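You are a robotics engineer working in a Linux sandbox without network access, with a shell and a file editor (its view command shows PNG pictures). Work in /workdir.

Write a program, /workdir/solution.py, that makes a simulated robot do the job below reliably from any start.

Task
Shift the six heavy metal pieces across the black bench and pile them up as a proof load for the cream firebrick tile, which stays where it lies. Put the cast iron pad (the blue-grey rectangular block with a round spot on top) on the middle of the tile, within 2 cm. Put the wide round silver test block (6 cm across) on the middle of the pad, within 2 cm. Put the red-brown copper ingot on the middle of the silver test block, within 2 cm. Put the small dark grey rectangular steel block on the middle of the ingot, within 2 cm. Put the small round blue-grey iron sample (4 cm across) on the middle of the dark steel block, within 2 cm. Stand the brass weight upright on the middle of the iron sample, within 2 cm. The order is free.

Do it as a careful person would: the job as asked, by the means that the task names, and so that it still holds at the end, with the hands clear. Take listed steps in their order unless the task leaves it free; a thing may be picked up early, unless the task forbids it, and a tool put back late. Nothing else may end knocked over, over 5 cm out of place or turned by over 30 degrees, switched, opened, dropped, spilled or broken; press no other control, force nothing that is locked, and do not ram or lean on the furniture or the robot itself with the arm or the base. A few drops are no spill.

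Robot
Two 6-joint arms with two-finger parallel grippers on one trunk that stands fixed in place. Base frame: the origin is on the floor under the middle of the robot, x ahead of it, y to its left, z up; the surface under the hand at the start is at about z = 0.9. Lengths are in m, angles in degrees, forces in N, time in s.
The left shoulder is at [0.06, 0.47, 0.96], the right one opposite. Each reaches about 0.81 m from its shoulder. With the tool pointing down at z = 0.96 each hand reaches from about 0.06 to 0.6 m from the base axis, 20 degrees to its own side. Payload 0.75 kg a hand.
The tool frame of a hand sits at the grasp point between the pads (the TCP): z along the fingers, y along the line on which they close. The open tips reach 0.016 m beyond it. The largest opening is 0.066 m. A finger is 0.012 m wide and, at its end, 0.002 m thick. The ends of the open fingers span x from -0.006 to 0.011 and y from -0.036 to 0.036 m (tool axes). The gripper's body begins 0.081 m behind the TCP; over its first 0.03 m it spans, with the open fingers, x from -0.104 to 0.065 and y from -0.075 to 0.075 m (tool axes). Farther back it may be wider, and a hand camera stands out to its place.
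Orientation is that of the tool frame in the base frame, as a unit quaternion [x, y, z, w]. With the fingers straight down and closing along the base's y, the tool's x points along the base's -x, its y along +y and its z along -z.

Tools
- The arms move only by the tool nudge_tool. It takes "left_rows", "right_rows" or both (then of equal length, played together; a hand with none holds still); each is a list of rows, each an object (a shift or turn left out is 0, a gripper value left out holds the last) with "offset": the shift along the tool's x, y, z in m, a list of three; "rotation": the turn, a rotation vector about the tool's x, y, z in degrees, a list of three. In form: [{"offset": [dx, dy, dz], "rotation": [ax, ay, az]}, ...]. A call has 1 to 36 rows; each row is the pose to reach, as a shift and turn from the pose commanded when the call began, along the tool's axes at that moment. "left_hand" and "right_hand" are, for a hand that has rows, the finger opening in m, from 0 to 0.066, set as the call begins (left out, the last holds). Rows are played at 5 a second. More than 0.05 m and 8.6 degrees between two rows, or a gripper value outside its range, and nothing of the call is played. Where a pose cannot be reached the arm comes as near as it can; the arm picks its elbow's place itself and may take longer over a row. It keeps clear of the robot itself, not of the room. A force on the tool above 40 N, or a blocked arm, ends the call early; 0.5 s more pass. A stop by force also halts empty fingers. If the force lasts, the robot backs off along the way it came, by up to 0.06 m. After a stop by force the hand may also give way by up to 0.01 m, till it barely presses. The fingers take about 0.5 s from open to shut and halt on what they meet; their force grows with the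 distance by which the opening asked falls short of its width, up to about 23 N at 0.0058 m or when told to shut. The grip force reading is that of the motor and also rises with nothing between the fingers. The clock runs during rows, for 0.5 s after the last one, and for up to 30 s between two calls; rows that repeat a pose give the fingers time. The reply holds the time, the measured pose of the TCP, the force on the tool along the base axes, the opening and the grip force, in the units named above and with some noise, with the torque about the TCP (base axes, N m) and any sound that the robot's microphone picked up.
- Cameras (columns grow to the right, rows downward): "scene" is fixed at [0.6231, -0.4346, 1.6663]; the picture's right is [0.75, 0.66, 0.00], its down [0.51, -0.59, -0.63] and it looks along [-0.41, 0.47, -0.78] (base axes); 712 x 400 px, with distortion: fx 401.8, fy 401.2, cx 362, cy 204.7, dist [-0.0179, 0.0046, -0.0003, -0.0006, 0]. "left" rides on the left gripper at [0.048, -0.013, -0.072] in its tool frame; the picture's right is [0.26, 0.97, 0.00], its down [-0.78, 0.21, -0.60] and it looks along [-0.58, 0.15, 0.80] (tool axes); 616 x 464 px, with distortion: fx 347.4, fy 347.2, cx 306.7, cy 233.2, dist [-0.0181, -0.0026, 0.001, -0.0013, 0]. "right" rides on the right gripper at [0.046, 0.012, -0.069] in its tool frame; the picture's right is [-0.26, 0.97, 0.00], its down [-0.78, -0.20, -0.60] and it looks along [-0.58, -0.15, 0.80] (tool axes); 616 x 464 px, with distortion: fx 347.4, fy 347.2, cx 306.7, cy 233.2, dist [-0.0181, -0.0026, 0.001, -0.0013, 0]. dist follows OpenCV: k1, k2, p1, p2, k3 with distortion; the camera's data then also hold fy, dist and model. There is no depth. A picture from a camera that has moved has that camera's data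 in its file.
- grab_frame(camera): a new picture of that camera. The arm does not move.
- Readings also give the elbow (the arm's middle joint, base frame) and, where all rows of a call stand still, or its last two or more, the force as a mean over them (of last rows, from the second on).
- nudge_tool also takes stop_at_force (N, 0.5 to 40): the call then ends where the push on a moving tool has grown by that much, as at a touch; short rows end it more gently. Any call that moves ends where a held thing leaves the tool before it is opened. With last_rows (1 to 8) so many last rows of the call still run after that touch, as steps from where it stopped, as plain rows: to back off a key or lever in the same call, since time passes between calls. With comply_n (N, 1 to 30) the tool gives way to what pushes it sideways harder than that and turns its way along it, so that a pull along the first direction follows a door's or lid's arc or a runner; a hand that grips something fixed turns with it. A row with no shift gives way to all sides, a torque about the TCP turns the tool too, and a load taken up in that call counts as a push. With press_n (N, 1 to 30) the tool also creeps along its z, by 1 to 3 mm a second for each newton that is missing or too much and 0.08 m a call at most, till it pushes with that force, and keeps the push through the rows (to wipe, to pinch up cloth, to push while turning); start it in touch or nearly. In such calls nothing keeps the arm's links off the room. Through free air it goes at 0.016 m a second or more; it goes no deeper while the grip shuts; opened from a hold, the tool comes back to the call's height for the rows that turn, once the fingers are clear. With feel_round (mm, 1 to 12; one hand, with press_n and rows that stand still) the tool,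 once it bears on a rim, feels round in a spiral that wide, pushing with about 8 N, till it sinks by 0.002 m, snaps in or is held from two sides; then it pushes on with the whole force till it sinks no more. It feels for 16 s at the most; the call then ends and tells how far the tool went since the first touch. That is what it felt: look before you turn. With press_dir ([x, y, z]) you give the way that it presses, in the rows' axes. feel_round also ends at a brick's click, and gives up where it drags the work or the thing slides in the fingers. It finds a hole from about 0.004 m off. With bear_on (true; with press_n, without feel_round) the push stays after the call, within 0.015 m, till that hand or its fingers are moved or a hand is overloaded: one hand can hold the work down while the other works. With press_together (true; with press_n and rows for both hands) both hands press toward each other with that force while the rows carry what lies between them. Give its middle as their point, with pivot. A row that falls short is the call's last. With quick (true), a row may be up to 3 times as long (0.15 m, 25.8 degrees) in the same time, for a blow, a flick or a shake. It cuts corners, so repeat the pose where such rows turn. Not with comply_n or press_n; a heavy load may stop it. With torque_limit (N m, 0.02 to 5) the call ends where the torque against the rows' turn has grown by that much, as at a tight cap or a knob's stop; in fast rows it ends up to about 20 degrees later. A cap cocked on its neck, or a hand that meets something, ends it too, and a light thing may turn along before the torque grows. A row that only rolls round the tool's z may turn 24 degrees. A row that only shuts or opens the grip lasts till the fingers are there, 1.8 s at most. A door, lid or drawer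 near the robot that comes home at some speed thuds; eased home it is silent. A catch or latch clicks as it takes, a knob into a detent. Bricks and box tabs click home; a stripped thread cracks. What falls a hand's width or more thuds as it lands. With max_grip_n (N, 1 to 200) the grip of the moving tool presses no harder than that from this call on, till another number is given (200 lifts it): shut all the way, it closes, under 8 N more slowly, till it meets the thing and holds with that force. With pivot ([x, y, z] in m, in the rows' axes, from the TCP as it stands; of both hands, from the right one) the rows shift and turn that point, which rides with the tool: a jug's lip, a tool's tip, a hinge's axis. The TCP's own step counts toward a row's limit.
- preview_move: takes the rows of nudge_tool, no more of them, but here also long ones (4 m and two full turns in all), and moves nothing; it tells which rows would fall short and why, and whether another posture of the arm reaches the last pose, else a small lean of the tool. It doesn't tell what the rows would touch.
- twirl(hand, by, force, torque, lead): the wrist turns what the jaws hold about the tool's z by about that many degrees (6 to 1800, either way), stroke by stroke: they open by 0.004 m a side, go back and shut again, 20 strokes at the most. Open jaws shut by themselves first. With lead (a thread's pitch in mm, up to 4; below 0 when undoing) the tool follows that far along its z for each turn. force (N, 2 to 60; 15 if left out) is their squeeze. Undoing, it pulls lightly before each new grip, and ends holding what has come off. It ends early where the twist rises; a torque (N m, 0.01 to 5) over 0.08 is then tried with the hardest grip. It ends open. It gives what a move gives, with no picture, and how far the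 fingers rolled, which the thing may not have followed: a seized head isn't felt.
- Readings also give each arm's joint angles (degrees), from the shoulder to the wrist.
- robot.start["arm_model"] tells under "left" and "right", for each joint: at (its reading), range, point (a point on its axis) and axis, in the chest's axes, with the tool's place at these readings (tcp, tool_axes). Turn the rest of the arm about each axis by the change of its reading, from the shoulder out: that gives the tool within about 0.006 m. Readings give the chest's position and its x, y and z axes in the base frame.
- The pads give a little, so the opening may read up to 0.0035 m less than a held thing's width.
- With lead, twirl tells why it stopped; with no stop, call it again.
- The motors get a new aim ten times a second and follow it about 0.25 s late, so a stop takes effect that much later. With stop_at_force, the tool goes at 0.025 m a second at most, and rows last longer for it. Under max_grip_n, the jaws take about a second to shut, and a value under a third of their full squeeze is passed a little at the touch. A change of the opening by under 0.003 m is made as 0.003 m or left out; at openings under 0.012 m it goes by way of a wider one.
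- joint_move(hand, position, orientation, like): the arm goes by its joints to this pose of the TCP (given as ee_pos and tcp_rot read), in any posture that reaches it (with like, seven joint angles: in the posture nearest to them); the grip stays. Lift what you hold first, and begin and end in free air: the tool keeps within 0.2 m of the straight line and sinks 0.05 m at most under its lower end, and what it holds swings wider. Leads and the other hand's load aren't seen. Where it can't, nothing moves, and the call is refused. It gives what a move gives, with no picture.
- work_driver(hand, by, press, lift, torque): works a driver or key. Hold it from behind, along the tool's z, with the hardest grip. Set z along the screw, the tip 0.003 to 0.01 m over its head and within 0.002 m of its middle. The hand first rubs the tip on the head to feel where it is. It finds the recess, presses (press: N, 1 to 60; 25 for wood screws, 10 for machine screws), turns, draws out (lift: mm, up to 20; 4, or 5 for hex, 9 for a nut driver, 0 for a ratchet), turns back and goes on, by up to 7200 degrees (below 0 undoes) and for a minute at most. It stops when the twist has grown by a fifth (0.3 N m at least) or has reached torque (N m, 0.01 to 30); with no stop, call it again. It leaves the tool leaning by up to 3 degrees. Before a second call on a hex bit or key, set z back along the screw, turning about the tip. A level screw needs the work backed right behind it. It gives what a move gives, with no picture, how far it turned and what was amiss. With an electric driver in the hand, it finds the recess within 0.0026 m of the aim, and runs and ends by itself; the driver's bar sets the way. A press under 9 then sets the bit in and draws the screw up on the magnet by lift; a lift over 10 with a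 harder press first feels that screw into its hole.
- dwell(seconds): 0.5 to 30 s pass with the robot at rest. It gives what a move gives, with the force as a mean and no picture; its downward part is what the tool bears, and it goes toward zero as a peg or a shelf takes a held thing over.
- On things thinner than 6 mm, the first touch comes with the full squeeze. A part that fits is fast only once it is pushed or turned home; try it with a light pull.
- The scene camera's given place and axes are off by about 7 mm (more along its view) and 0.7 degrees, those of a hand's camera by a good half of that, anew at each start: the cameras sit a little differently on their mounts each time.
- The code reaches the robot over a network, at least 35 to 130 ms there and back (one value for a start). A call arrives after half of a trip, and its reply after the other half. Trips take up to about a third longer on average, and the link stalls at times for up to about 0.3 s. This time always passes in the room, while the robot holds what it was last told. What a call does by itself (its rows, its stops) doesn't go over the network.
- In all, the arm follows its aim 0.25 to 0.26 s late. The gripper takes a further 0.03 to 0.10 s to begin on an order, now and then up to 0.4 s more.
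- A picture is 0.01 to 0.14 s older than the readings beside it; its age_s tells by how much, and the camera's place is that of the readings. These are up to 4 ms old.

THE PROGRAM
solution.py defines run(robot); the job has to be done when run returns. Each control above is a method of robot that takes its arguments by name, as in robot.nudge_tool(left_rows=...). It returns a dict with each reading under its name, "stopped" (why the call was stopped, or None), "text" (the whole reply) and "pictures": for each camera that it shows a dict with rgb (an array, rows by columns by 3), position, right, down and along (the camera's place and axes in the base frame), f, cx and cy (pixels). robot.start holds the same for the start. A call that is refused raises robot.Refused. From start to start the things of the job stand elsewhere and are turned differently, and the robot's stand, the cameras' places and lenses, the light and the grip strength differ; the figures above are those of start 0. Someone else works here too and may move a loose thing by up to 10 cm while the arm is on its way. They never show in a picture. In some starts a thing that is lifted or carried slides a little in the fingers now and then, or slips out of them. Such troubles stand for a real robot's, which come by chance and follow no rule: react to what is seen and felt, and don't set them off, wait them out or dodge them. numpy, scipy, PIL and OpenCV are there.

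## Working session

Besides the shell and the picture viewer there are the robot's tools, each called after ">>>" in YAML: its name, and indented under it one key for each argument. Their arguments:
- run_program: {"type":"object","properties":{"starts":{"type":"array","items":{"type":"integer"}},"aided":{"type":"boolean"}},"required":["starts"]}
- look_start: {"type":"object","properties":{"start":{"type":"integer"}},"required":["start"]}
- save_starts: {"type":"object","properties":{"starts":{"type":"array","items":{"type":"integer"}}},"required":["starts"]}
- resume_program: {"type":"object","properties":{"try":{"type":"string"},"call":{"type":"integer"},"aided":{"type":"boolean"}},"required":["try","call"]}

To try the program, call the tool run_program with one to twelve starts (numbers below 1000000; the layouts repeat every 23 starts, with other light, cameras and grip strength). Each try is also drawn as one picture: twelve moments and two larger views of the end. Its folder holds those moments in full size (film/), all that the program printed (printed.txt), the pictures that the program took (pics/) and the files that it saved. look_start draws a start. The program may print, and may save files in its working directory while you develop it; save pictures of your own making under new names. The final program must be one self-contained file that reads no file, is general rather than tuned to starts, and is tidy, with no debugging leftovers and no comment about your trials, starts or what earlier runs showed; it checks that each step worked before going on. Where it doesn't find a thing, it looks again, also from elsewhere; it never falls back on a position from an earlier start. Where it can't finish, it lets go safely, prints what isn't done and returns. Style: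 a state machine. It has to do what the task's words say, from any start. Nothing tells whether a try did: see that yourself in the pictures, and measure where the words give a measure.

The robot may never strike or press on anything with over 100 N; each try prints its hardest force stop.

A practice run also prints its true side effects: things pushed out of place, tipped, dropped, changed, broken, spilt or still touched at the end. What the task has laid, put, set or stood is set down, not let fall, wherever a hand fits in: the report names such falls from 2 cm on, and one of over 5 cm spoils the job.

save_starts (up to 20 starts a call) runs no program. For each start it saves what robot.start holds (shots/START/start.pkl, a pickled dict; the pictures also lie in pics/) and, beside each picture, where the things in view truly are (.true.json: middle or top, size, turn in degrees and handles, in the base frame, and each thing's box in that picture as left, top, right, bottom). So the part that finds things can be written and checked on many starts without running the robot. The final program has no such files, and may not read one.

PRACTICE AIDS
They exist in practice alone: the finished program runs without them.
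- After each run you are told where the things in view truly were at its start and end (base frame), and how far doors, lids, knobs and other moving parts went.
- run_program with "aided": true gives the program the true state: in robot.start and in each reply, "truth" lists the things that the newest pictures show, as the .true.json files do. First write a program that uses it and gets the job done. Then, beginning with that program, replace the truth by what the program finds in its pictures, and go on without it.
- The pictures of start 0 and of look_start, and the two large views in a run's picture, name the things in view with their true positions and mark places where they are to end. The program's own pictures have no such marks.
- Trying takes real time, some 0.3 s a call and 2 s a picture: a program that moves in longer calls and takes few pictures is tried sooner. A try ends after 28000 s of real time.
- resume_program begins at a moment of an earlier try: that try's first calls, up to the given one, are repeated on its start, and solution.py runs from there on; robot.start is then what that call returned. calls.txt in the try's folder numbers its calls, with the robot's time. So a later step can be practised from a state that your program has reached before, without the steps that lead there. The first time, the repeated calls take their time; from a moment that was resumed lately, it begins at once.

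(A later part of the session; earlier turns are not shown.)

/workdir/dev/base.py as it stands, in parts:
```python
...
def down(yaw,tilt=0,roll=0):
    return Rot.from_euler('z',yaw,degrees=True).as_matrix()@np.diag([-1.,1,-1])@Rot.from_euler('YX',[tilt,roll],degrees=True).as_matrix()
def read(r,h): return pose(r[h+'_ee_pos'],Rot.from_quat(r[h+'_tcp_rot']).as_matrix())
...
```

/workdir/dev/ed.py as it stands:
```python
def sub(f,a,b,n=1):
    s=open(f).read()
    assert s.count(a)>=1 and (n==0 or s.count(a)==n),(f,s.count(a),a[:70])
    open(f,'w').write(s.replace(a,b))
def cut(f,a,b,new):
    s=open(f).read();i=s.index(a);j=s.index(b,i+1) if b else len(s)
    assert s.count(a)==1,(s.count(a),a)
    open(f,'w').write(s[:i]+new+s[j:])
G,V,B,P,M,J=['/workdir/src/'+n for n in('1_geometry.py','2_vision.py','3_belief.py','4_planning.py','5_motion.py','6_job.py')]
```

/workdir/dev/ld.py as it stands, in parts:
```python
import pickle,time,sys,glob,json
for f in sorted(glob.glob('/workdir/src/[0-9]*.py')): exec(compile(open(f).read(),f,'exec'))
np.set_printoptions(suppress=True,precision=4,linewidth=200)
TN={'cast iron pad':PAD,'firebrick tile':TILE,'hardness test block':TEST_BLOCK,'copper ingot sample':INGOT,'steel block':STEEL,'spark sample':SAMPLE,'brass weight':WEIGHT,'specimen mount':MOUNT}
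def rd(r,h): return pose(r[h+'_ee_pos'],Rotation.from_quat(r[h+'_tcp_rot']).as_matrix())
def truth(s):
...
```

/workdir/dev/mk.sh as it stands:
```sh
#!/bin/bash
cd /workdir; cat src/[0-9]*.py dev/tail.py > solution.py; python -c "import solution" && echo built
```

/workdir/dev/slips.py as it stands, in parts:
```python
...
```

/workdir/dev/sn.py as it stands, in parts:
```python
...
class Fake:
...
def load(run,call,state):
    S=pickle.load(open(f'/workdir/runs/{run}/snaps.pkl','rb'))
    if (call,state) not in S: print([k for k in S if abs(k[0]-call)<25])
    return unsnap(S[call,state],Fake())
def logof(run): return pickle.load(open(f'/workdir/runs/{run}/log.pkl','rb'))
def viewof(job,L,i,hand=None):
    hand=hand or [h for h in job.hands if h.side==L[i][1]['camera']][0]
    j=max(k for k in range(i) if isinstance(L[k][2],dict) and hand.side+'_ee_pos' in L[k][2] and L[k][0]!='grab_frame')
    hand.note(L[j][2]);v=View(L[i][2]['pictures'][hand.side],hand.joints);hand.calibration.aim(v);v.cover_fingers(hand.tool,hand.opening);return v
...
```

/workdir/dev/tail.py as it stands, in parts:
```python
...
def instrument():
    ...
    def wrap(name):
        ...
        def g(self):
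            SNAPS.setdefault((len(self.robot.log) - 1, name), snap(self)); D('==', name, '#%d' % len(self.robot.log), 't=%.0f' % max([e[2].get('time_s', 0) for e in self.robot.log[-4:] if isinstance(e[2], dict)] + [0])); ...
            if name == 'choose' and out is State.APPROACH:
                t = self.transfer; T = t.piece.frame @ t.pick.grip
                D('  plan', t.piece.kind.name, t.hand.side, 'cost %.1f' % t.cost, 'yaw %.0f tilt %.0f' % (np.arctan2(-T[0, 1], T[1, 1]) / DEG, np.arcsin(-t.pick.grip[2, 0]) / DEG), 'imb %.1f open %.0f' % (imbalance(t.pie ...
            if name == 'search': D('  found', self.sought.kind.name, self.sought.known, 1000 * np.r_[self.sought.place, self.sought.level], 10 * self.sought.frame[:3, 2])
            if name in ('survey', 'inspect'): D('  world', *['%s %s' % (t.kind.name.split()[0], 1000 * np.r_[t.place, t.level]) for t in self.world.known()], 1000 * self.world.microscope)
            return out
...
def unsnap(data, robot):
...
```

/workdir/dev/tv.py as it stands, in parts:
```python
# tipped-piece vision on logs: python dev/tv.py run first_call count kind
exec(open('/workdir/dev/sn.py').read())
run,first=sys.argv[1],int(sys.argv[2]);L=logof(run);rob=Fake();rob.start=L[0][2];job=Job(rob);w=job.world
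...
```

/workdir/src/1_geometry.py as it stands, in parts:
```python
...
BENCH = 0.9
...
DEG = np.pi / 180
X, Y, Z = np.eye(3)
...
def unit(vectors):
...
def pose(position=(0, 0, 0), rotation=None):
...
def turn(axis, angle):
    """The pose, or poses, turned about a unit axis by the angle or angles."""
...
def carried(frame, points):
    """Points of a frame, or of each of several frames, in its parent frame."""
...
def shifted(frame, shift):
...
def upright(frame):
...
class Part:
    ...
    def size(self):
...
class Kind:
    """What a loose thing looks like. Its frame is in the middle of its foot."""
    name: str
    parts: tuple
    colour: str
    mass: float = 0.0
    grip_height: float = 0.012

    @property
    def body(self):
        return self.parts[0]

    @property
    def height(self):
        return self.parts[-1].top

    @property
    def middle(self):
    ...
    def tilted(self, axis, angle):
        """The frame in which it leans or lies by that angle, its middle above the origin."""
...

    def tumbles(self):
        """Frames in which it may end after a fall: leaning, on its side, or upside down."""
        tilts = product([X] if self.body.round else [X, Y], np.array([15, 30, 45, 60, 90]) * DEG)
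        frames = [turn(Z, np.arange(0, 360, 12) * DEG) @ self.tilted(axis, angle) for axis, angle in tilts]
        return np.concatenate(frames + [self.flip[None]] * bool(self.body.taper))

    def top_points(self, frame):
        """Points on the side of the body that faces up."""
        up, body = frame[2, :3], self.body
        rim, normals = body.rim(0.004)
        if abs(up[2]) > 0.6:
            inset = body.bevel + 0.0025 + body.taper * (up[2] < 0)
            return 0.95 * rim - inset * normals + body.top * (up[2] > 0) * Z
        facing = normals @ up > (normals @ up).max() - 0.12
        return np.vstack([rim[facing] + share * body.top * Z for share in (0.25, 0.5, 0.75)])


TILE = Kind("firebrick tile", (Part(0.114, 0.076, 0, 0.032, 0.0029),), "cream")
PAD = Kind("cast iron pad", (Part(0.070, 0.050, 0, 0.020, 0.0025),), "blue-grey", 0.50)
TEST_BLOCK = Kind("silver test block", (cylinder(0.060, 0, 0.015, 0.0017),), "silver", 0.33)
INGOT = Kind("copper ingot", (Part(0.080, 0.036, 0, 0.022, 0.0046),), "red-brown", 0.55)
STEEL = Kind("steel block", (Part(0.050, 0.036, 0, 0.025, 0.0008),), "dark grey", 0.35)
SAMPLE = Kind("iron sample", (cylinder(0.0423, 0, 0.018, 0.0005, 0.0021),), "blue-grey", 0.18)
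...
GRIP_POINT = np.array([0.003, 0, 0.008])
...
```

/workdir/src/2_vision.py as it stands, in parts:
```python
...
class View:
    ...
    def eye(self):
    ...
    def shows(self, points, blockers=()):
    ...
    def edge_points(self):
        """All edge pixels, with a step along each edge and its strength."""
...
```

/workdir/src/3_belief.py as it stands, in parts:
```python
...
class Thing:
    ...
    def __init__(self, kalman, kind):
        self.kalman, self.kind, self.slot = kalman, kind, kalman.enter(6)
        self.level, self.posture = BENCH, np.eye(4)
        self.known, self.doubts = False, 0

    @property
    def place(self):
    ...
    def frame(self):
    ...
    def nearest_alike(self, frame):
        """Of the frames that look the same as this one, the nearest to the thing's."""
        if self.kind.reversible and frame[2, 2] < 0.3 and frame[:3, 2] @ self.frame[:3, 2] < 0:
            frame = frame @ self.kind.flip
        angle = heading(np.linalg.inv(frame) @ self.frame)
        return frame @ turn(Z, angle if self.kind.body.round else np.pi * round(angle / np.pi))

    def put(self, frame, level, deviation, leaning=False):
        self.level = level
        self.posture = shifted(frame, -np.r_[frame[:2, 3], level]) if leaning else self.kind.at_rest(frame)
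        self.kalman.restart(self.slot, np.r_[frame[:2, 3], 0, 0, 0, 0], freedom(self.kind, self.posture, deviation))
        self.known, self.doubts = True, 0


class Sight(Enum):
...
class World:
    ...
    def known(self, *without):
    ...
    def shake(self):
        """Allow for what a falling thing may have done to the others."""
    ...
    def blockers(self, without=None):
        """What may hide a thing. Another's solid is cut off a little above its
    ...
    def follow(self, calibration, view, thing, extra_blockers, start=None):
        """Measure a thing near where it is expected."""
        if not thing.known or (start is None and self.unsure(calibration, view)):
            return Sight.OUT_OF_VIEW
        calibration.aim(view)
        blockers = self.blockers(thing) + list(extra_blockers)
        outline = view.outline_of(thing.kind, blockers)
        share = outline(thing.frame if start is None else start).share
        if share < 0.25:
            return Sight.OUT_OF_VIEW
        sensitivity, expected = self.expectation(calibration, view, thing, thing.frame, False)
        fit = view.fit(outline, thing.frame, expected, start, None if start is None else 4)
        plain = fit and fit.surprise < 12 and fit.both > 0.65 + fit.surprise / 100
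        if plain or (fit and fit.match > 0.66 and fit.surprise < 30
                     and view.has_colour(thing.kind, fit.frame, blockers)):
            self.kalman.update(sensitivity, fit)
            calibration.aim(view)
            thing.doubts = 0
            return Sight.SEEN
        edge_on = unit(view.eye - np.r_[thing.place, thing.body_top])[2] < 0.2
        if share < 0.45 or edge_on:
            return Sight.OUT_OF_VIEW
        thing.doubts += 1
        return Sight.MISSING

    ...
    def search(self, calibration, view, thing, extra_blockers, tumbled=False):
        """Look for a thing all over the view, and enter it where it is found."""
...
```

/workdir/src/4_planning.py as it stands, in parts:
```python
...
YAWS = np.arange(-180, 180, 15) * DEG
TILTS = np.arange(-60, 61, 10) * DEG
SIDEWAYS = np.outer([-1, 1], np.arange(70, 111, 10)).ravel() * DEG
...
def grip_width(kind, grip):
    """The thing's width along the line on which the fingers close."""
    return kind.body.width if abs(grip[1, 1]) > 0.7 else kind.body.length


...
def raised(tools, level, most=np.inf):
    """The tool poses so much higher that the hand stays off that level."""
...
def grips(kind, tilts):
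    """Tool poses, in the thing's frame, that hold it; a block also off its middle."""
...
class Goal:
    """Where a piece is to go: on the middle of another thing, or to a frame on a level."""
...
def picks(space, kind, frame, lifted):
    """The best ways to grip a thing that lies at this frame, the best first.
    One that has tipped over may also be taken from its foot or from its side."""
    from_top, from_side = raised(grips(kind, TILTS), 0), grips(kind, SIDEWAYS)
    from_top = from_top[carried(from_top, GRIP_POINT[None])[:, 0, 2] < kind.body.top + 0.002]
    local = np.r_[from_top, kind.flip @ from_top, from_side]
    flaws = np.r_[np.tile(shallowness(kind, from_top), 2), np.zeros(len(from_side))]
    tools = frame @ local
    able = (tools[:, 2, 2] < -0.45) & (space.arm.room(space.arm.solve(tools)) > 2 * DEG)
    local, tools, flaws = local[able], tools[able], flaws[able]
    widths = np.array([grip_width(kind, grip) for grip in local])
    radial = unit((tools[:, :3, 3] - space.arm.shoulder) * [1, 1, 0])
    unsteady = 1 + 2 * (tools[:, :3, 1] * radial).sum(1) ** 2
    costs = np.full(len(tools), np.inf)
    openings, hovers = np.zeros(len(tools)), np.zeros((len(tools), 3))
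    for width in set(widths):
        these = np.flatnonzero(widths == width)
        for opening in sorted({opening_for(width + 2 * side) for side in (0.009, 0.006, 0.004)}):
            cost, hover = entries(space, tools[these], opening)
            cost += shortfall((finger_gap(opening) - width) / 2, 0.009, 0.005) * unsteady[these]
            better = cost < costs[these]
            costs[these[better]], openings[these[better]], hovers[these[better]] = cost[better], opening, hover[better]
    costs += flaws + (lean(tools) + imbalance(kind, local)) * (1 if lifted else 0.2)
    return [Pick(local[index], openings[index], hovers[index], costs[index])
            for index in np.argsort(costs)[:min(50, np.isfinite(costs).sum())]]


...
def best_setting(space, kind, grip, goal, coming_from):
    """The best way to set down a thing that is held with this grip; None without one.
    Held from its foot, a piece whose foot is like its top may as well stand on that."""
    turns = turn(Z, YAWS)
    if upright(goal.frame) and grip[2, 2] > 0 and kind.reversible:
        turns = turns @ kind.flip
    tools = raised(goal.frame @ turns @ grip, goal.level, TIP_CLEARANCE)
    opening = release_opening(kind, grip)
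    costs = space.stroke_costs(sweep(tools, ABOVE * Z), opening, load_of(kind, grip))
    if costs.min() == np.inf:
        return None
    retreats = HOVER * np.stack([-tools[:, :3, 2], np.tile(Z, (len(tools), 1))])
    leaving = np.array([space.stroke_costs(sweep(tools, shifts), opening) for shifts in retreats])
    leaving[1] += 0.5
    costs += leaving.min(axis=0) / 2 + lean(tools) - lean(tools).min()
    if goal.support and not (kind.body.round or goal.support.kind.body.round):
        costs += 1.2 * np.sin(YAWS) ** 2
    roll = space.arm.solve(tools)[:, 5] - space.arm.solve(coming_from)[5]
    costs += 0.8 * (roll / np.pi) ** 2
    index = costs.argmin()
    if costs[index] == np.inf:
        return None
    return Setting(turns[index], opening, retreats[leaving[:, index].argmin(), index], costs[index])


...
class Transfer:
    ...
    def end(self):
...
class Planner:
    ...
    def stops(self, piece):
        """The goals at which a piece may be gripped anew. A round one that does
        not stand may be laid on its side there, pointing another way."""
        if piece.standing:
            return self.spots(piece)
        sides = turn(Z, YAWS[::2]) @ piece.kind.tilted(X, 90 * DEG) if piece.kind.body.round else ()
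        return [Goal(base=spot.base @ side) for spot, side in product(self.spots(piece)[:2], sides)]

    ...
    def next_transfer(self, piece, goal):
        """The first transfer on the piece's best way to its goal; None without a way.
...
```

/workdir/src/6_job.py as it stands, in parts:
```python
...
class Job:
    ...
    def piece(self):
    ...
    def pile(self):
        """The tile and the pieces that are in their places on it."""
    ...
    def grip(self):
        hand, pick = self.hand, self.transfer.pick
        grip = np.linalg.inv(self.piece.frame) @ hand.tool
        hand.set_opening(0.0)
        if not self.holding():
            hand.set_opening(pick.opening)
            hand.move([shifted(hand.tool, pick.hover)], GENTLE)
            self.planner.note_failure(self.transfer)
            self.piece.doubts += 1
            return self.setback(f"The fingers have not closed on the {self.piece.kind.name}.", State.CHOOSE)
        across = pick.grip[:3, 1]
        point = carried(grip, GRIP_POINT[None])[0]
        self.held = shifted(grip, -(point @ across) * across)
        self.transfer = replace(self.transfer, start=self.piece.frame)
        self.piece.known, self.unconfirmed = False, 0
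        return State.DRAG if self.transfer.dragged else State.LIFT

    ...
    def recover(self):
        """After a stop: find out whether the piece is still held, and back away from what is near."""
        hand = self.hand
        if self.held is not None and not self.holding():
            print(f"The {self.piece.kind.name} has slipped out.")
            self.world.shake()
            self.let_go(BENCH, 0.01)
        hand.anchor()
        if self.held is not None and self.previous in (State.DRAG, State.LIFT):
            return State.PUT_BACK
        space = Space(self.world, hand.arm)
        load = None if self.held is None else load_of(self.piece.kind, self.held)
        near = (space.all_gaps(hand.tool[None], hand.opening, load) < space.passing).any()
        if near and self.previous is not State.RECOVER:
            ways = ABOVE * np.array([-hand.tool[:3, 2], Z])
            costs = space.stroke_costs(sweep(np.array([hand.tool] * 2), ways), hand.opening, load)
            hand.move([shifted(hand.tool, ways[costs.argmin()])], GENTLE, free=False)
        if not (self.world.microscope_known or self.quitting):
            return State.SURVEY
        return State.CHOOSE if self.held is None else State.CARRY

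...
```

```bash
cd /workdir; cat src/2_vision.py
```

```text
# ------------------------------------------------------------------ pictures

# Bounds on log(red / green), log(blue / green) and the mean level of a top
# face, and the share of it that must be evenly lit.
COLOURS = {"cream": ((-0.20, -0.30, 70), (0.22, 0.22, 256), 0.65),
           "silver": ((-0.20, -0.22, 70), (0.20, 0.25, 256), 0.65),
           "blue-grey": ((-0.28, -0.10, 65), (0.12, 0.32, 256), 0.65),
           "dark grey": ((-0.18, -0.28, 35), (0.22, 0.14, 215), 0.65),
           "red-brown": ((0.35, -1.00, 25), (0.98, -0.18, 220), 0.5),
           "brass": ((-0.08, -1.60, 30), (0.42, -0.33, 230), 0.25),
           "red": ((0.40, -0.30, 25), (2.50, 0.30, 220), 0.5)}
WORK_AREA = np.array([[0.2, -0.55], [0.82, 0.5]])
CELL, PATCH = 0.002, 0.06
DIRECTIONS = 12


@dataclass
class Fit:
    """A model laid on a picture, as a twist from where it was expected."""
    frame: np.ndarray
    twist: np.ndarray
    expected: np.ndarray
    spread: np.ndarray
    top_match: float = 1.0
    contour_match: float = 1.0
    share: float = 1.0

    @property
    def match(self):
        return max(self.top_match, self.contour_match)

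    @property
    def both(self):
        return (self.top_match + self.contour_match) / 2

    @property
    def surprise(self):
        return self.twist @ np.linalg.solve(self.expected, self.twist)


@dataclass
class Outline:
    """The points of a model's edges that show in a view. Off the contour a
    rounded edge may seem to lie anywhere within the slack."""
    points: np.ndarray
    tangents: np.ndarray
    on_top: np.ndarray
    on_contour: np.ndarray
    share: float = 1.0
    slack: float = 0.0


class View:
    """One picture, freed of distortion, and the joint readings it was taken at."""

    def __init__(self, picture, joints):
        self.joints = joints
        self.focal = np.array([picture["f"], picture.get("fy", picture["f"])])
        self.centre = np.array([picture["cx"], picture["cy"]])
        rgb = np.asarray(picture["rgb"], np.float32)
        self.size = np.array(rgb.shape[1::-1])
        matrix = np.r_[np.c_[np.diag(self.focal), self.centre], [Z]]
        maps = cv2.initUndistortRectifyMap(matrix, np.array(picture.get("dist", np.zeros(5)), float),
                                           None, matrix, rgb.shape[1::-1], cv2.CV_32FC1)
        rgb = cv2.remap(rgb, *maps, cv2.INTER_LINEAR, borderMode=cv2.BORDER_REPLICATE)
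        self.image = cv2.GaussianBlur(rgb, (0, 0), 0.7)
        axes = np.array([picture["right"], picture["down"], picture["along"]]).T
        self.reported = pose(picture["position"], Rotation.from_matrix(axes).as_matrix())
        self.camera = self.reported
        self.covered = np.zeros(rgb.shape[:2], np.uint8)
        self.edge_list = None

    @property
    def eye(self):
        return self.camera[:3, 3]

    def pixels(self, points):
        local = (points - self.eye) @ self.camera[:3, :3]
        return local[..., :2] / np.maximum(local[..., 2:], 0.003) * self.focal + self.centre

    def rays(self, pixels):
        flat = (pixels - self.centre) / self.focal
        return unit(np.c_[flat, np.ones(len(flat))] @ self.camera[:3, :3].T)

    def at_height(self, pixels, height):
        rays = self.rays(pixels)
        return self.eye + rays * (height - self.eye[2]) / np.minimum(rays[:, 2:], -0.02)

    def cover_fingers(self, tool, opening):
        for side in (-1, 1):
            corners = np.array([[x, side * (finger_gap(opening) / 2 + y), z]
                                for z, *section in FINGER for x in section[:2] for y in section[2:]])
            outline = cv2.convexHull(self.pixels(carried(tool, corners)).astype(np.int32))
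            cv2.fillConvexPoly(self.covered, outline, 1)
        self.covered = cv2.dilate(self.covered, np.ones((7, 7), np.uint8))

    def shows(self, points, blockers=()):
        pixels = self.pixels(points)
        inside = ((pixels > 4) & (pixels < self.size - 5)).all(-1)
        inside &= (points - self.eye) @ self.camera[:3, 2] > 0.02
        cells = np.where(inside[..., None], pixels, 0).astype(int)
        inside &= self.covered[cells[..., 1], cells[..., 0]] == 0
        if len(blockers) and inside.any():
            inside[inside] = ~hidden(self.eye, points[inside], blockers)
        return inside

    def colours(self, pixels):
        pixels = pixels.astype(np.float32)
        return cv2.remap(self.image, pixels[..., 0], pixels[..., 1], cv2.INTER_LINEAR,
                         borderMode=cv2.BORDER_REPLICATE)

    def top_colours(self, kind, frame, blockers):
        points = carried(frame, kind.top_points(frame))
        points = points[self.shows(points, blockers)]
        return self.colours(self.pixels(points)[None])[0] + 1 if len(points) > 2 else None

    def has_colour(self, kind, frame, blockers=()):
        """Whether the thing's top, as far as it shows, evenly has the kind's colour."""
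        colours = self.top_colours(kind, frame, blockers)
        if colours is None:
            return False
        red, green, blue = middle = np.median(colours, axis=0)
        found = np.array([np.log(red / green), np.log(blue / green), middle.mean()])
        least, most, evenness = COLOURS[kind.colour]
        even = np.linalg.norm(colours - middle, axis=1) < 0.33 * np.linalg.norm(middle)
        return bool(((found >= least) & (found <= most)).all() and even.mean() > evenness)

    def stands_out(self, kind, frame, blockers, on_bench):
        """Whether most of the thing's surround differs from its top. The bench is darker."""
        outline = self.outline_of(kind, blockers)(frame)
        pixels = self.pixels(outline.points[outline.on_contour])
        middle = self.pixels(carried(frame, kind.height / 2 * Z[None]))
        around = self.colours((pixels + 7 * unit(pixels - middle))[None])[0]
        top = np.median(self.top_colours(kind, frame, blockers), axis=0)
        if on_bench and kind not in (INGOT, WEIGHT, MOUNT):
            return (around.max(axis=1) < 0.85 * top.max()).mean() > 0.7
        return (np.linalg.norm(around - top, axis=1) > 0.07 * np.linalg.norm(top)).mean() > 0.8

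    def edges_across(self, pixels, normals, reach):
        """The offsets and slopes of the edges on short lines through the pixels.
        A thin line, with the same colour on both sides, is no edge."""
        steps = np.arange(-reach - 4, reach + 4.01, 0.5)
        across = pixels[:, None] + steps[:, None] * normals[:, None]
        along = 1.5 * normals[:, None, ::-1] * [1, -1]
        profile = sum(self.colours(across + k * along) for k in (-1, 0, 1)) / 3
        slope = np.linalg.norm(profile[:, 8:-6] - profile[:, 6:-8], axis=2) / np.sqrt(3)
        contrast = np.linalg.norm(profile[:, 16:] - profile[:, :-16], axis=2) / np.sqrt(3)
        before, here, after = slope[:, :-2], slope[:, 1:-1], slope[:, 2:]
        peak = (here > before) & (here >= after)
        offsets = steps[8:-8] + 0.25 * (before - after) / np.minimum(before - 2 * here + after, -1e-6)
        return np.where(peak, offsets, 0), np.minimum(here, contrast / 2.5) * peak

    def fit(self, outline, frame, expected, start=None, reach=None):
        """Lay an outline on the picture's edges.

        The outline is a function of the model's frame. Expected is the covariance
        of the twist from the frame to the truth. The matches are the shares of
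        the top rim and of the contour that have found an edge.
        """
        twist = np.zeros(6) if start is None else twist_between(frame, start)
        stiffness = np.linalg.inv(expected)
        fine_passes = 0
        while fine_passes < 2:
            current = twisted(frame, twist)
            shown = outline(current)
            points, tangents = shown.points, shown.tangents
            if shown.on_top.sum() < 8 or shown.on_contour.sum() < 8:
                return None
            pixels = self.pixels(points)
            normals = unit(self.pixels(points + 1e-4 * tangents) - pixels)[:, ::-1] * [1, -1]
            depth = (points - self.eye) @ self.camera[:3, 2]
            pull = np.c_[normals * self.focal, -(normals * (pixels - self.centre)).sum(1)]
            pull = pull @ self.camera[:3, :3].T / depth[:, None]
            jacobian = np.c_[pull, np.cross(points - current[:3, 3], pull)]
            slack = ~shown.on_contour * shown.slack * self.focal[0] / depth
            if reach is None:
                blur = np.sqrt(((jacobian @ expected) * jacobian).sum(1).mean())
                reach = int(np.clip(2.5 * blur + 2, 5, 20))
            offsets, slopes = self.edges_across(pixels, normals, reach)
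            strength = slopes ** 2 / (slopes ** 2 + 25)
            step = np.zeros(6)
            for width in reach * np.array([0.5, 0.45, 0.4, 0.35, 0.3]):
                likely = strength * np.exp(-0.5 * ((offsets - (jacobian @ step)[:, None]) / width) ** 2)
                total = likely.sum(1)
                target = (likely * offsets).sum(1) / np.maximum(total, 1e-9)
                weight = total / (total + 0.25) / (max(2.0, width ** 2) + 4 * slack ** 2)
                information = stiffness + jacobian.T @ (jacobian * weight[:, None])
                step = np.linalg.solve(information, jacobian.T @ (weight * target) - stiffness @ twist)
            twist = twist + step
            fine_passes += reach <= 3
            reach = max(3, int(reach * 0.6))
        offsets, slopes = self.edges_across(pixels, normals, 6)
        tolerance = np.maximum(1.1, 0.0004 * self.focal[0] / depth) + slack
        close = np.abs(offsets - (jacobian @ step)[:, None]) < tolerance[:, None]
        matched = np.clip((slopes * close).max(1) / 2 - 0.75, 0, 1)
        return Fit(twisted(frame, twist), twist, expected, np.linalg.inv(information),
                   matched[shown.on_top].mean(), matched[shown.on_contour].mean(), shown.share)

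    def outline_of(self, kind, blockers):
        """The kind's outline as a function of its frame."""
        def outline(frame):
            eye, up = carried(np.linalg.inv(frame), self.eye[None])[0], frame[2, :3]
            step = np.clip(np.linalg.norm(eye) / 70, 0.002, 0.004)
            groups = []
            for part in kind.parts:
                points, tangents, contour = part.edges(eye, step)
                top = ((points - (part.bottom + part.top) / 2 * Z) @ up > 0) & (np.abs(tangents @ up) < 0.7)
                free = ~hidden(eye, points, [other.solid(-0.001) for other in kind.parts
                                             if other.bottom > part.bottom])
                groups.append((points[free], tangents[free], top[free], contour[free]))
            points, tangents, top, contour = (np.concatenate(column) for column in zip(*groups))
            points, tangents = carried(frame, points), tangents @ frame[:3, :3].T
            shown = self.shows(points, blockers)
            return Outline(points[shown], tangents[shown], top[shown], contour[shown],
                           (shown & top).sum() / max(top.sum(), 1), 0.5 * kind.body.bevel)
        return outline

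    def edge_points(self):
        """All edge pixels, with a step along each edge and its strength."""
        if self.edge_list is None:
            slopes = np.stack([cv2.Sobel(self.image, -1, *order) / 8 for order in ((1, 0), (0, 1))], -1)
            channel = np.linalg.norm(slopes, axis=-1).argmax(-1)
            slopes = np.take_along_axis(slopes, channel[..., None, None], 2)[:, :, 0]
            scaled = (16 * slopes).astype(np.int16)
            ridge = cv2.Canny(scaled[..., 0].copy(), scaled[..., 1].copy(), 32, 48, L2gradient=True)
            rows, columns = np.nonzero((ridge > 0) & (self.covered == 0))
            slopes = slopes[rows, columns]
            self.edge_list = (np.c_[columns, rows], unit(slopes)[:, ::-1] * [1, -1],
                              np.clip(np.linalg.norm(slopes, axis=1) / 4 - 0.4, 0, 1))
        return self.edge_list

    def edge_maps(self, origin, shape, height):
        """The edges drawn on a level grid at that height, one map for each direction."""
        pixels, along, strength = self.edge_points()
        points = self.at_height(pixels, height)[:, :2]
        along = self.at_height(pixels + along, height)[:, :2] - points
        cells = np.round((points - origin) / CELL).astype(int)
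        inside = ((cells >= 0) & (cells < shape)).all(1)
        sector = np.arctan2(along[inside, 1], along[inside, 0]) / np.pi * DIRECTIONS
        maps = np.zeros((DIRECTIONS, *shape), np.float32)
        for nearest in (np.floor(sector), np.ceil(sector)):
            np.maximum.at(maps, (nearest.astype(int) % DIRECTIONS, *cells[inside].T), strength[inside])
        grid = np.stack([*np.indices(shape), np.zeros(shape)], -1) * CELL + [*origin, height]
        unseen = 0.3 * ~self.shows(grid)
        return [np.maximum(cv2.GaussianBlur(cv2.dilate(layer, np.ones((3, 3))), (0, 0), 0.7), unseen)
                .astype(np.float32) for layer in maps]

    def matches(self, kind, templates, height, area):
        """Scores and frames where the kind seems to lie in the area. A template is a frame
        at the origin, with the points and directions of its edges, drawn at that height."""
        margin = int(max(np.abs(points[:, :2]).max() for _, points, _ in templates) / CELL) + 1
        shape = np.round((area[1] - area[0]) / CELL).astype(int)
        maps = self.edge_maps(area[0] - margin * CELL, shape + 2 * margin, height)
        scores = np.zeros((len(templates), *shape), np.float32)
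        for score, (_, points, along) in zip(scores, templates):
            offsets = np.round(points[:, :2] / CELL).astype(int) + margin
            sectors = np.round(np.arctan2(along[:, 1], along[:, 0]) / np.pi * DIRECTIONS).astype(int)
            for (row, column), sector in zip(offsets, sectors % DIRECTIONS):
                score += maps[sector][row:row + shape[0], column:column + shape[1]]
            score /= len(points)
        best, found = scores.max(0), []
        for cell in np.argwhere((best >= cv2.dilate(best, np.ones((7, 7)))) & (best > 0.5)):
            frame = pose([*(area[0] + cell * CELL), 0]) @ templates[scores[:, cell[0], cell[1]].argmax()][0]
            if self.has_colour(kind, frame):
                found.append((float(best[cell[0], cell[1]]), frame))
        return found

    def candidates(self, kind, level, area):
        """Scores and frames where the kind's top rim fits, its foot on that level."""
        rim, normals = kind.body.rim((kind.body.length + kind.body.width) / 16)
        turns = 1 if kind.body.round else int(np.pi * kind.body.length / 0.008)
        templates = [(on_level(turned, level), carried(turned, rim), carried(turned, np.cross(Z, normals)))
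                     for turned in turn(Z, np.arange(turns) * np.pi / turns)]
        return self.matches(kind, templates, level + kind.body.top, area)

    def tumbled_candidates(self, kind, level, area):
        """Scores and frames where the kind's contour fits if it has tumbled.
        That contour depends on the line of sight, so the area is taken in patches."""
        outline, height = self.outline_of(kind, ()), level + kind.body.width / 2
        counts = np.ceil((area[1] - area[0]) / PATCH)
        size, frames, found = (area[1] - area[0]) / counts, shifted(kind.tumbles(), level * Z), []
        for index in np.ndindex(*counts.astype(int)):
            corner = area[0] + size * index
            centre, templates = np.r_[corner + size / 2, 0], []
            for frame in frames if self.shows(centre[None] + height * Z) else ():
                shown = outline(shifted(frame, centre))
                if shown.share > 0.6:
                    points, ahead = (self.at_height(self.pixels(shown.points + step * shown.tangents), height)
                                     [shown.on_contour][::2] for step in (0, 1e-4))
                    templates.append((frame, points - centre, ahead - points))
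            if templates:
                found += self.matches(kind, templates, height, np.array([corner, corner + size]))
        return found

    def blue_buttons(self):
        """Pixels of the blue spots that have a red switch to their right."""
        red, green, blue = np.moveaxis(self.image + 8, -1, 0)
        mask = (blue > 1.8 * red) & (blue > 1.15 * green) & (blue > 70) & (self.covered == 0)
        _, _, stats, centres = cv2.connectedComponentsWithStats(mask.astype(np.uint8))
        result = []
        for area, pixel in zip(stats[1:, cv2.CC_STAT_AREA], centres[1:]):
            point = self.at_height(pixel[None], BENCH + BLUE_BUTTON[2])[0]
            size = np.sqrt(area) * np.linalg.norm(point - self.eye) / self.focal[0]
            around = np.mgrid[0:1, -2:3, -2:3].reshape(3, -1).T * 0.004
            switch = self.colours(self.pixels(point - BLUE_BUTTON + RED_SWITCH + around)[None])[0] + 8
            whole = self.shows(point + 2.5 * around[[0, 4, 20, 24]] * 0.6).all()
            if whole and 0.009 < size < 0.024 and (switch[:, 0] > 1.9 * switch[:, 1]).mean() > 0.15:
                result.append(pixel)
        return result


def fit_held(view, tool, kind, grip):
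    """The grip as the picture shows it, or None. A held thing may have slid
    between the fingers, or turned about the line on which they close."""
    frame = tool @ np.linalg.inv(grip)
    point = carried(tool, GRIP_POINT[None])[0]
    axes = lever(frame[:3, 3] - point) @ np.kron(np.eye(2), tool[:3, :3])
    outline = view.outline_of(kind, ())
    for doubt, reach, slides, angles in ((1, 5, [0], [0]), (3, 12, [0, 0.005, 0.01], [0, -9, 9, -18, 18])):
        deviations = [0.002 * doubt, 0.001, 0.002 * doubt, 1.2 * DEG, 3 * doubt * DEG, 1.5 * DEG]
        expected = axes @ np.diag(deviations) ** 2 @ axes.T
        starts = [pose(point - slide * Z) @ turn(tool[:3, 1], angle * DEG) @ pose(-point) @ frame
                  for slide, angle in product(slides, angles)]
        fits = [view.fit(outline, frame, expected, start, reach) for start in starts]
        best = max(filter(None, fits), key=lambda fit: fit.both - fit.surprise / 25, default=None)
        if best and best.match > 0.8 and best.both > 0.7 and best.surprise < 30:
            return np.linalg.inv(best.frame) @ tool
    return None


def finger_edges():
    """Points and tangents on the edges of the open fingers that a hand camera sees."""
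    near_tip, far_tip = (0.0108, 0.0333, 0.016), (-0.0014, 0.0330, 0.0155)
    points, tangents = [], []
    for start, end, count in ((near_tip, far_tip, 8), (far_tip, (-0.0175, 0.0374, -0.030), 24),
                              ((0.0086, 0.0361, 0.014), (0.014, 0.047, -0.012), 20)):
        for mirror in ((1, 1, 1), (1, -1, 1)):
            points.append(np.linspace(start, end, count + 2)[1:-1] * mirror)
            tangents.append(np.tile(unit(np.subtract(end, start)) * mirror, (count, 1)))
    return np.vstack(points), np.vstack(tangents)


def fit_fingers(view, mount):
    """How the open fingers lie to the camera, as a twist in the camera's axes
    from where the nominal mount has them. The view's pose is the identity."""
    points, tangents = finger_edges()
    points, tangents = carried(np.linalg.inv(mount), points), tangents @ mount[:3, :3]
    pixels = view.pixels(points)
    normals = unit(view.pixels(points + 1e-4 * tangents) - pixels)[:, ::-1] * [1, -1]
    slopes = np.stack([cv2.Sobel(view.image, -1, *order) / 8 for order in ((1, 0), (0, 1))], -1)
    shifts = np.mgrid[-0.0105:0.0106:0.00075, -0.0105:0.0106:0.00075, -0.027:0.0271:0.0015].reshape(3, -1).T
    scores, maps = np.zeros(len(shifts)), {}
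    for point, normal in zip(points, normals):
        sector = int(round(np.arctan2(normal[1], normal[0]) / np.pi * DIRECTIONS)) % DIRECTIONS
        if sector not in maps:
            across = np.linalg.norm(slopes @ normal, axis=-1)
            along = np.linalg.norm(slopes @ (normal[::-1] * [1, -1]), axis=-1)
            maps[sector] = cv2.GaussianBlur(np.clip((across - 1.5 * along - 2) / 10, 0, 1), (0, 0), 2)
        cells = np.clip(np.round(view.pixels(point + shifts)), 0, view.size - 1).astype(int)
        scores += maps[sector][cells[:, 1], cells[:, 0]]

    def outline(frame):
        every = np.ones(len(points), bool)
        return Outline(carried(frame, points), tangents @ frame[:3, :3].T, every, every)

    expected = np.diag(np.array([0.004, 0.004, 0.009, 0.005, 0.005, 0.005]) ** 2)
    return view.fit(outline, np.eye(4), expected, pose(shifts[scores.argmax()]), reach=7)
```

```bash
cd /workdir; export OMP_NUM_THREADS=1; timeout 500 python dev/slips.py 01 02 2>&1 | grep -v "^   grip" | cut -c1-95 | paste - - | sed -E 's/ +/ /g' | cut -c1-170 | head -40
```

```text
010_start2 41 plan cast iron pad right cost 0.8 yaw 92 tilt -0 imb 0.0 open 66 lif	 slip 70.5 [0.4011, -0.2502, 0.9598] 0.0 20.0 stopped in row 6 (right hand): [] xes: [[
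010_start2 144 plan iron sample right cost 2.2 yaw 60 tilt 40 imb 0.0 open 60 lift 	 slip 238.6 [0.3045, 0.1559, 0.9622] 0.0 18.3 stopped in row 6 (right hand): [] xes: [
011_start3 133 plan iron sample right cost 2.3 yaw 75 tilt 40 imb 0.0 open 60 lift 	 slip 239.4 [0.2908, 0.1493, 0.967] 0.0 20.4 stopped in row 5 (right hand): [] xes: [[
011_start3 154 plan iron sample right cost 1.8 yaw 75 tilt 40 imb 0.0 open 60 lift 	 slip 302.3 [0.2896, 0.143, 0.9661] 0.0 20.0 stopped in row 6 (right hand): [] xes: [[
011_start8 136 plan iron sample right cost 8.2 yaw -165 tilt -40 imb 0.0 open 60 li	 slip 244.2 [0.3285, 0.0976, 0.957] 0.0 25.5 stopped in row 5 (right hand): [] xes: [[
Traceback (most recent call last):	 File "/workdir/dev/slips.py", line 8, in <module>
IndexError: list index out of range	
```

```bash
cd /workdir; export OMP_NUM_THREADS=1; cat > /tmp/crop.py <<'E'
import pickle,cv2,numpy as np,re,sys
def pic(run,i):
    L=pickle.load(open(f'/workdir/runs/{run}/log.pkl','rb'));c=L[i][1]['camera'];return np.array(L[i][2]['pictures'][c]['rgb'])[...,::-1]
def looks(run,name,k):
    T=open(f'/workdir/runs/{run}/trace.txt').read().split('\n');out=[]
    for j,l in enumerate(T):
        if l.startswith('  plan '+name): out.append([int(re.search(r'look#(\d+)',m).group(1)) for m in T[j:j+14] if 'look#' in m][k])
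    return out
if __name__=='__main__':
    ims=[]
    for run,name,n in [('026_start41','cast',0),('026_start41','silver',0),('026_start41','silver',2),('026_start42','cast',3),('026_start40','copper',0),('026_start40','steel',0)]:
        i=looks(run,name,1)[n];im=pic(run,i)[60:400,120:540].copy();cv2.putText(im,f'{run} {i}',(4,18),0,.6,(0,255,255),2);ims.append(im)
    cv2.imwrite('/workdir/dev/m1.png',np.vstack([np.hstack(ims[:3]),np.hstack(ims[3:])]))
E
python /tmp/crop.py
```

```text
(no output)
```

View /workdir/dev/m1.png

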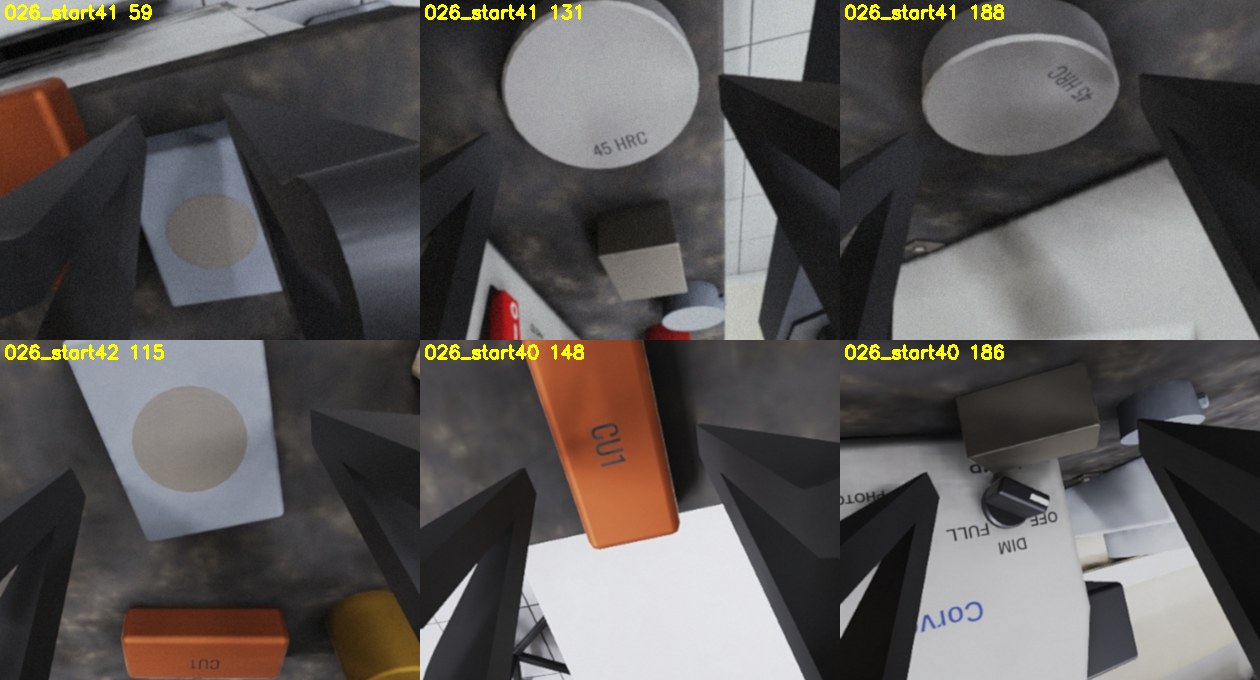

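```bash
cd /workdir; export OMP_NUM_THREADS=1 OPENBLAS_NUM_THREADS=1; cat > /tmp/mk1.py <<'E'
exec(open('/workdir/dev/sn.py').read())
import collections
def marking(self, points):
    hull = cv2.convexHull(self.pixels(points).astype(np.int32))
    mask = cv2.fillConvexPoly(np.zeros_like(self.covered), hull, 1)
    pixels, _, strength = self.edge_points()
    return (mask[pixels[:, 1], pixels[:, 0]] * (strength == 1)).sum() / np.sqrt(mask.sum() + 1), np.sqrt(mask.sum())
R=collections.defaultdict(list)
for run in ['022_start37','022_start38','022_start39','025_start37','026_start40','026_start41','026_start42']:
    S=pickle.load(open(f'/workdir/runs/{run}/snaps.pkl','rb'));L=logof(run);n=0
    for (call,state),data in S.items():
        if call>330 or L[call][0]!='grab_frame' or call<52: continue
        job=unsnap(data,Fake())
        try: v=viewof(job,L,call)
        except Exception as e: continue
        if job.held is not None: continue
        for t in job.world.known():
            if t.doubts or t.kind not in (PAD,TEST_BLOCK,INGOT,STEEL,SAMPLE): continue
            k=t.kind;fr=t.frame
            if k is SAMPLE and not t.standing: continue
            if (v.eye-fr[:3,3])@fr[:3,2]<0: fr=fr@k.flip
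            pts=carried(fr,k.top_points(np.eye(4)));sh=v.shows(pts,job.world.blockers(t)).mean()
            c=carried(fr,k.height*Z[None])[0];face=unit(v.eye-c)@fr[:3,2];d=np.linalg.norm(v.eye-c)
            if sh>0.9 and face>0.35 and d<0.3:
                m,sz=marking(v,pts);R[k.name,'stand' if t.standing else 'inv' if t.frame[2,2]<-.9 else 'lying'].append((round(m,1),run[-2:],call,round(d,2),round(face,1)))
for k,v in sorted(R.items()):
    v=sorted(v);print(k,len(v),np.percentile([x[0] for x in v],[0,5,25,50,75,95,100]));print('    ',*[tuple(map(str,x)) for x in (v if k[1]=='lying' else v[:4] if k[0] not in(STEEL.name,SAMPLE.name) else v[-4:])])
E
python /tmp/mk1.py | tr -d "'" | cut -c1-400
```

```text
(cast iron pad, inv) 36 [2.6 2.6 2.6 2.6 2.7 2.8 3.1]
     (2.6, 42, 98, 0.08, 0.8) (2.6, 42, 111, 0.15, 1.0) (2.6, 42, 111, 0.15, 1.0) (2.6, 42, 117, 0.08, 0.8)
(cast iron pad, lying) 2 [0. 0. 0. 0. 0. 0. 0.]
     (0.0, 42, 70, 0.21, 0.7) (0.0, 42, 70, 0.21, 0.7)
(cast iron pad, stand) 64 [0.  0.  2.  2.6 2.6 2.7 2.8]
     (0.0, 39, 138, 0.2, 0.8) (0.0, 39, 138, 0.2, 0.8) (0.0, 40, 84, 0.17, 0.6) (0.0, 40, 84, 0.17, 0.6)
(copper ingot, stand) 65 [0.8 2.1 2.3 2.4 2.7 2.9 2.9]
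     (0.8, 42, 70, 0.3, 0.6) (0.8, 42, 70, 0.3, 0.6) (2.1, 42, 159, 0.17, 0.4) (2.1, 42, 303, 0.17, 0.4)
(iron sample, stand) 18 [0.  0.  0.  0.  0.  0.1 0.4]
     (0.0, 40, 223, 0.29, 0.5) (0.0, 40, 223, 0.29, 0.5) (0.0, 40, 223, 0.29, 0.5) (0.4, 39, 312, 0.09, 1.0)
(silver test block, inv) 22 [1.  1.  1.7 2.2 3.  3.5 3.6]
     (1.0, 41, 184, 0.16, 0.4) (1.0, 41, 184, 0.16, 0.4) (1.5, 41, 239, 0.2, 1.0) (1.5, 41, 239, 0.2, 1.0)
(silver test block, stand) 20 [0.6 0.9 1.3 1.8 2.5 2.8 3.4]
     (0.6, 37, 198, 0.22, 0.6) (0.9, 41, 88, 0.3, 0.6) (0.9, 41, 88, 0.3, 0.6) (1.0, 37, 88, 0.23, 0.6)
(steel block, stand) 12 [0.  0.  0.  0.  0.  0.3 0.3]
     (0.0, 39, 267, 0.15, 0.9) (0.0, 41, 134, 0.17, 0.4) (0.3, 39, 233, 0.08, 1.0) (0.3, 39, 248, 0.09, 1.0)
```

```bash
cd /workdir; export OMP_NUM_THREADS=1 OPENBLAS_NUM_THREADS=1; cp -r src /tmp/src_026; cat > /tmp/e2.py <<'E'
exec(open('dev/ed.py').read())
# geometry
sub(G,'''    grip_height: float = 0.012

''','''    grip_height: float = 0.012
    marked: bool = False

''')
sub(G,'''    """What a loose thing looks like. Its frame is in the middle of its foot."""''','''    """What a loose thing looks like. Its frame is in the middle of its foot.
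    One that is marked has a spot or lettering on its top."""''')
sub(G,'"blue-grey", 0.50)','"blue-grey", 0.50, marked=True)')
sub(G,'"silver", 0.33)','"silver", 0.33, marked=True)')
sub(G,'"red-brown", 0.55)','"red-brown", 0.55, marked=True)')
cut(G,'    def tumbles(self):','    def top_points(','''    def tips(self, tilts, step):
        """The frames in which it leans or lies by these angles, pointing all round in such steps."""
        return np.concatenate([turn(Z, np.arange(0, 2 * np.pi, step)) @ self.tilted(axis, angle)
                               for axis, angle in product([X] if self.body.round else [X, Y], tilts)])

    def tumbles(self):
        """Frames in which it may end after a fall: leaning, on its side, or upside down."""
        frames = self.tips(np.array([15, 30, 45, 60, 90]) * DEG, 12 * DEG)
        return np.r_[frames, [self.flip]] if self.body.taper else frames

''')
# vision
sub(V,'''    def edges_across(self, pixels, normals, reach):''','''    def shows_mark(self, kind, frame, blockers):
        """Whether there are sharp edges within the thing's top; None unless all of that shows well."""
        points = carried(frame, kind.top_points(np.eye(4)))
        sight = self.eye - points.mean(axis=0)
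        if self.shows(points, blockers).mean() < 0.9 or unit(sight) @ frame[:3, 2] < 2.5 * np.linalg.norm(sight):
            return None
        face = cv2.fillConvexPoly(np.zeros_like(self.covered), cv2.convexHull(self.pixels(points).astype(np.int32)), 1)
        pixels, _, strength = self.edge_points()
        return bool(face[pixels[:, 1], pixels[:, 0]][strength == 1].sum() > 0.6 * np.sqrt(face.sum()))

    def edges_across(self, pixels, normals, reach):''')
# belief
sub(B,'''        """Of the frames that look the same as this one, the nearest to the thing's."""
        if self.kind.reversible and frame[2, 2] < 0.3 and frame[:3, 2] @ self.frame[:3, 2] < 0:
''','''        """Of the frames that look the same as this one, the nearest to the thing's.
        A thing that has tipped over has most likely done so top first."""
        top = self.frame[:3, 2] + unit(frame[:3, 3] - self.frame[:3, 3]) * [0.5, 0.5, 0]
        if self.kind.reversible and frame[2, 2] < 0.3 and frame[:3, 2] @ top < 0:
''')
sub(B,'''        self.known, self.doubts = False, 0

''','''        self.known, self.doubts, self.votes = False, 0, 0

''')
sub(B,'''    def put(self, frame, level, deviation, leaning=False):
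''','''    def tell_top(self, view, blockers):
        """Of a thing that lies on its side, let the face that shows vote on which is the top."""
        for frame, sign in ((self.frame, 1), (self.frame @ self.kind.flip, -1)):
            self.votes += sign * {True: 3, False: -1, None: 0}[view.shows_mark(self.kind, frame, blockers)]
        if self.votes < 0:
            self.put(self.frame @ self.kind.flip, self.level, 0.003)
            self.votes *= -1

    def put(self, frame, level, deviation, leaning=False):
''')
sub(B,'''            thing.doubts = 0
            return Sight.SEEN
''','''            thing.doubts = 0
            if thing.kind.marked and abs(thing.posture[2, 2]) < 0.01:
                thing.tell_top(view, blockers)
            return Sight.SEEN
''')
# planning
sub(P,'''    return kind.body.width if abs(grip[1, 1]) > 0.7 else kind.body.length
''','''    return kind.body.size[np.abs(grip[:3, 1]).argmax()]
''')
sub(P,'''    One that has tipped over may also be taken from its foot or from its side."""
    from_top, from_side = raised(grips(kind, TILTS), 0), grips(kind, SIDEWAYS)
''','''    One that has tipped over may also be taken from its foot or from its side, there even by top and foot."""
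    from_top, from_side = raised(grips(kind, TILTS), 0), grips(kind, SIDEWAYS)
    if kind.reversible:
        across = turn(Z, YAWS[:, None]) @ turn(X, [-90 * DEG, 90 * DEG]) @ pose(-GRIP_POINT)
        from_side = np.r_[from_side, shifted(across.reshape(-1, 4, 4), kind.middle)]
''')
sub(P,'''    """The best way to set down a thing that is held with this grip; None without one.
    Held from its foot, a piece whose foot is like its top may as well stand on that."""
    turns = turn(Z, YAWS)
    if upright(goal.frame) and grip[2, 2] > 0 and kind.reversible:
        turns = turns @ kind.flip
''','''    """The best way to set down a thing that is held with this grip; None without one."""
    turns = turn(Z, YAWS if kind.body.round or upright(goal.frame) else [0, np.pi])
''')
sub(P,'''        """The goals at which a piece may be gripped anew. A round one that does
        not stand may be laid on its side there, pointing another way."""
''','''        """The goals at which a piece may be gripped anew. One that does not
        stand may be laid on a side there, pointing another way."""
''')
sub(P,'''        sides = turn(Z, YAWS[::2]) @ piece.kind.tilted(X, 90 * DEG) if piece.kind.body.round else ()
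''','''        sides = piece.kind.tips([90 * DEG], 30 * DEG)
''')
sub(J,'''        point = carried(grip, GRIP_POINT[None])[0]
''','''        point = carried(grip, GRIP_POINT[None])[0] - self.piece.kind.middle
''')
sub(J,'''            self.world.shake()
''','''            self.world.shake()
            self.piece.votes = 0
''')
E
python /tmp/e2.py; bash dev/mk.sh; cat > /tmp/p3.py <<'E'
exec(open('/workdir/dev/sn.py').read())
import time
def show(t):
    if t is None: print('   none');return
    T=t.start@t.pick.grip;E=t.end@t.pick.grip
    print('   ',t.hand.side,'cost %.1f'%t.cost,'width',grip_width(t.piece.kind,t.pick.grip),'up',t.start[2,:3].round(1),'->',t.end[2,:3].round(1),'at',1000*t.end[:2,3],'lean %.0f %.0f'%(np.arccos(-T[2,2]*.9999)/DEG,np.arccos(-E[2,2]*.9999)/DEG),'stroke',1000*t.pick.stroke,t.goal.support and 'PILE')
for run,kind in [('026_start40',STEEL),('022_start38',PAD),('026_start42',PAD),('026_start41',TEST_BLOCK)]:
    S=pickle.load(open(f'/workdir/runs/{run}/snaps.pkl','rb'))
    for (call,state),data in S.items():
        if state=='choose':
            job=unsnap(data,Fake());p=job.world.things[kind]
            if not p.standing and p.known and p.doubts==0: break
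    print(run,call,1000*p.place,p.frame[:3,2])
    for t in job.world.things.values(): t.votes=0
    for k in range(5):
        t0=time.time();t=job.planner.next_transfer(p,Goal(job.pile()[-1]));show(t);print('      %.1fs'%(time.time()-t0))
        if t is None or t.goal.support: break
        t.piece.put(t.end,BENCH,.001)
E
python /tmp/p3.py
```

```text
built
026_start40 217 [326.9  95. ] [ 0.6 -0.8 -0. ]
    right cost 5.8 width 0.025 up [-0. -1. -0.] -> [1. 0. 0.] at [329.5  82.9] lean 45 45 stroke [ 0.  0. 30.] None
      10.1s
    left cost 4.1 width 0.036 up [1. 0. 0.] -> [0. 0. 1.] at [318.7  49.1] lean 40 50 stroke [ 0.  0. 30.] None
      3.7s
    right cost 6.2 width 0.05 up [0. 0. 1.] -> [0. 0. 1.] at [357.2 -78.1] lean 20 20 stroke [-5.5 -9.5 30. ] PILE
      7.5s
022_start38 69 [ 460.7 -141.6] [-1.  0.  0.]
   none
      0.1s
026_start42 70 [ 349.3 -206.5] [-0.6  0.8  0. ]
    right cost 3.7 width 0.05 up [ 1. -0.  0.] -> [0. 0. 1.] at [ 363.2 -223.7] lean 40 50 stroke [ 0.  0. 30.] None
      14.5s
    right cost 0.0 width 0.05 up [0. 0. 1.] -> [0. 0. 1.] at [312.2 -87.8] lean 1 1 stroke [ 0.  0. 30.] PILE
      0.3s
026_start41 153 [ 360.6 -241.6] [0.8 0.6 0. ]
    right cost 2.1 width 0.015 up [-0. -1.  0.] -> [-0.5 -0.9  0. ] at [508.4 -78.3] lean 1 30 stroke [ 0.  0. 30.] None
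      24.6s
    right cost 7.3 width 0.06 up [-0.5 -0.9  0. ] -> [0. 0. 1.] at [552.2 -54.8] lean 48 50 stroke [ 0.  0. 30.] None
      17.0s
    right cost 4.5 width 0.06 up [0. 0. 1.] -> [0. 0. 1.] at [ 314.1 -121.7] lean 40 40 stroke [ 0.  0. 30.] PILE
      0.2s
```

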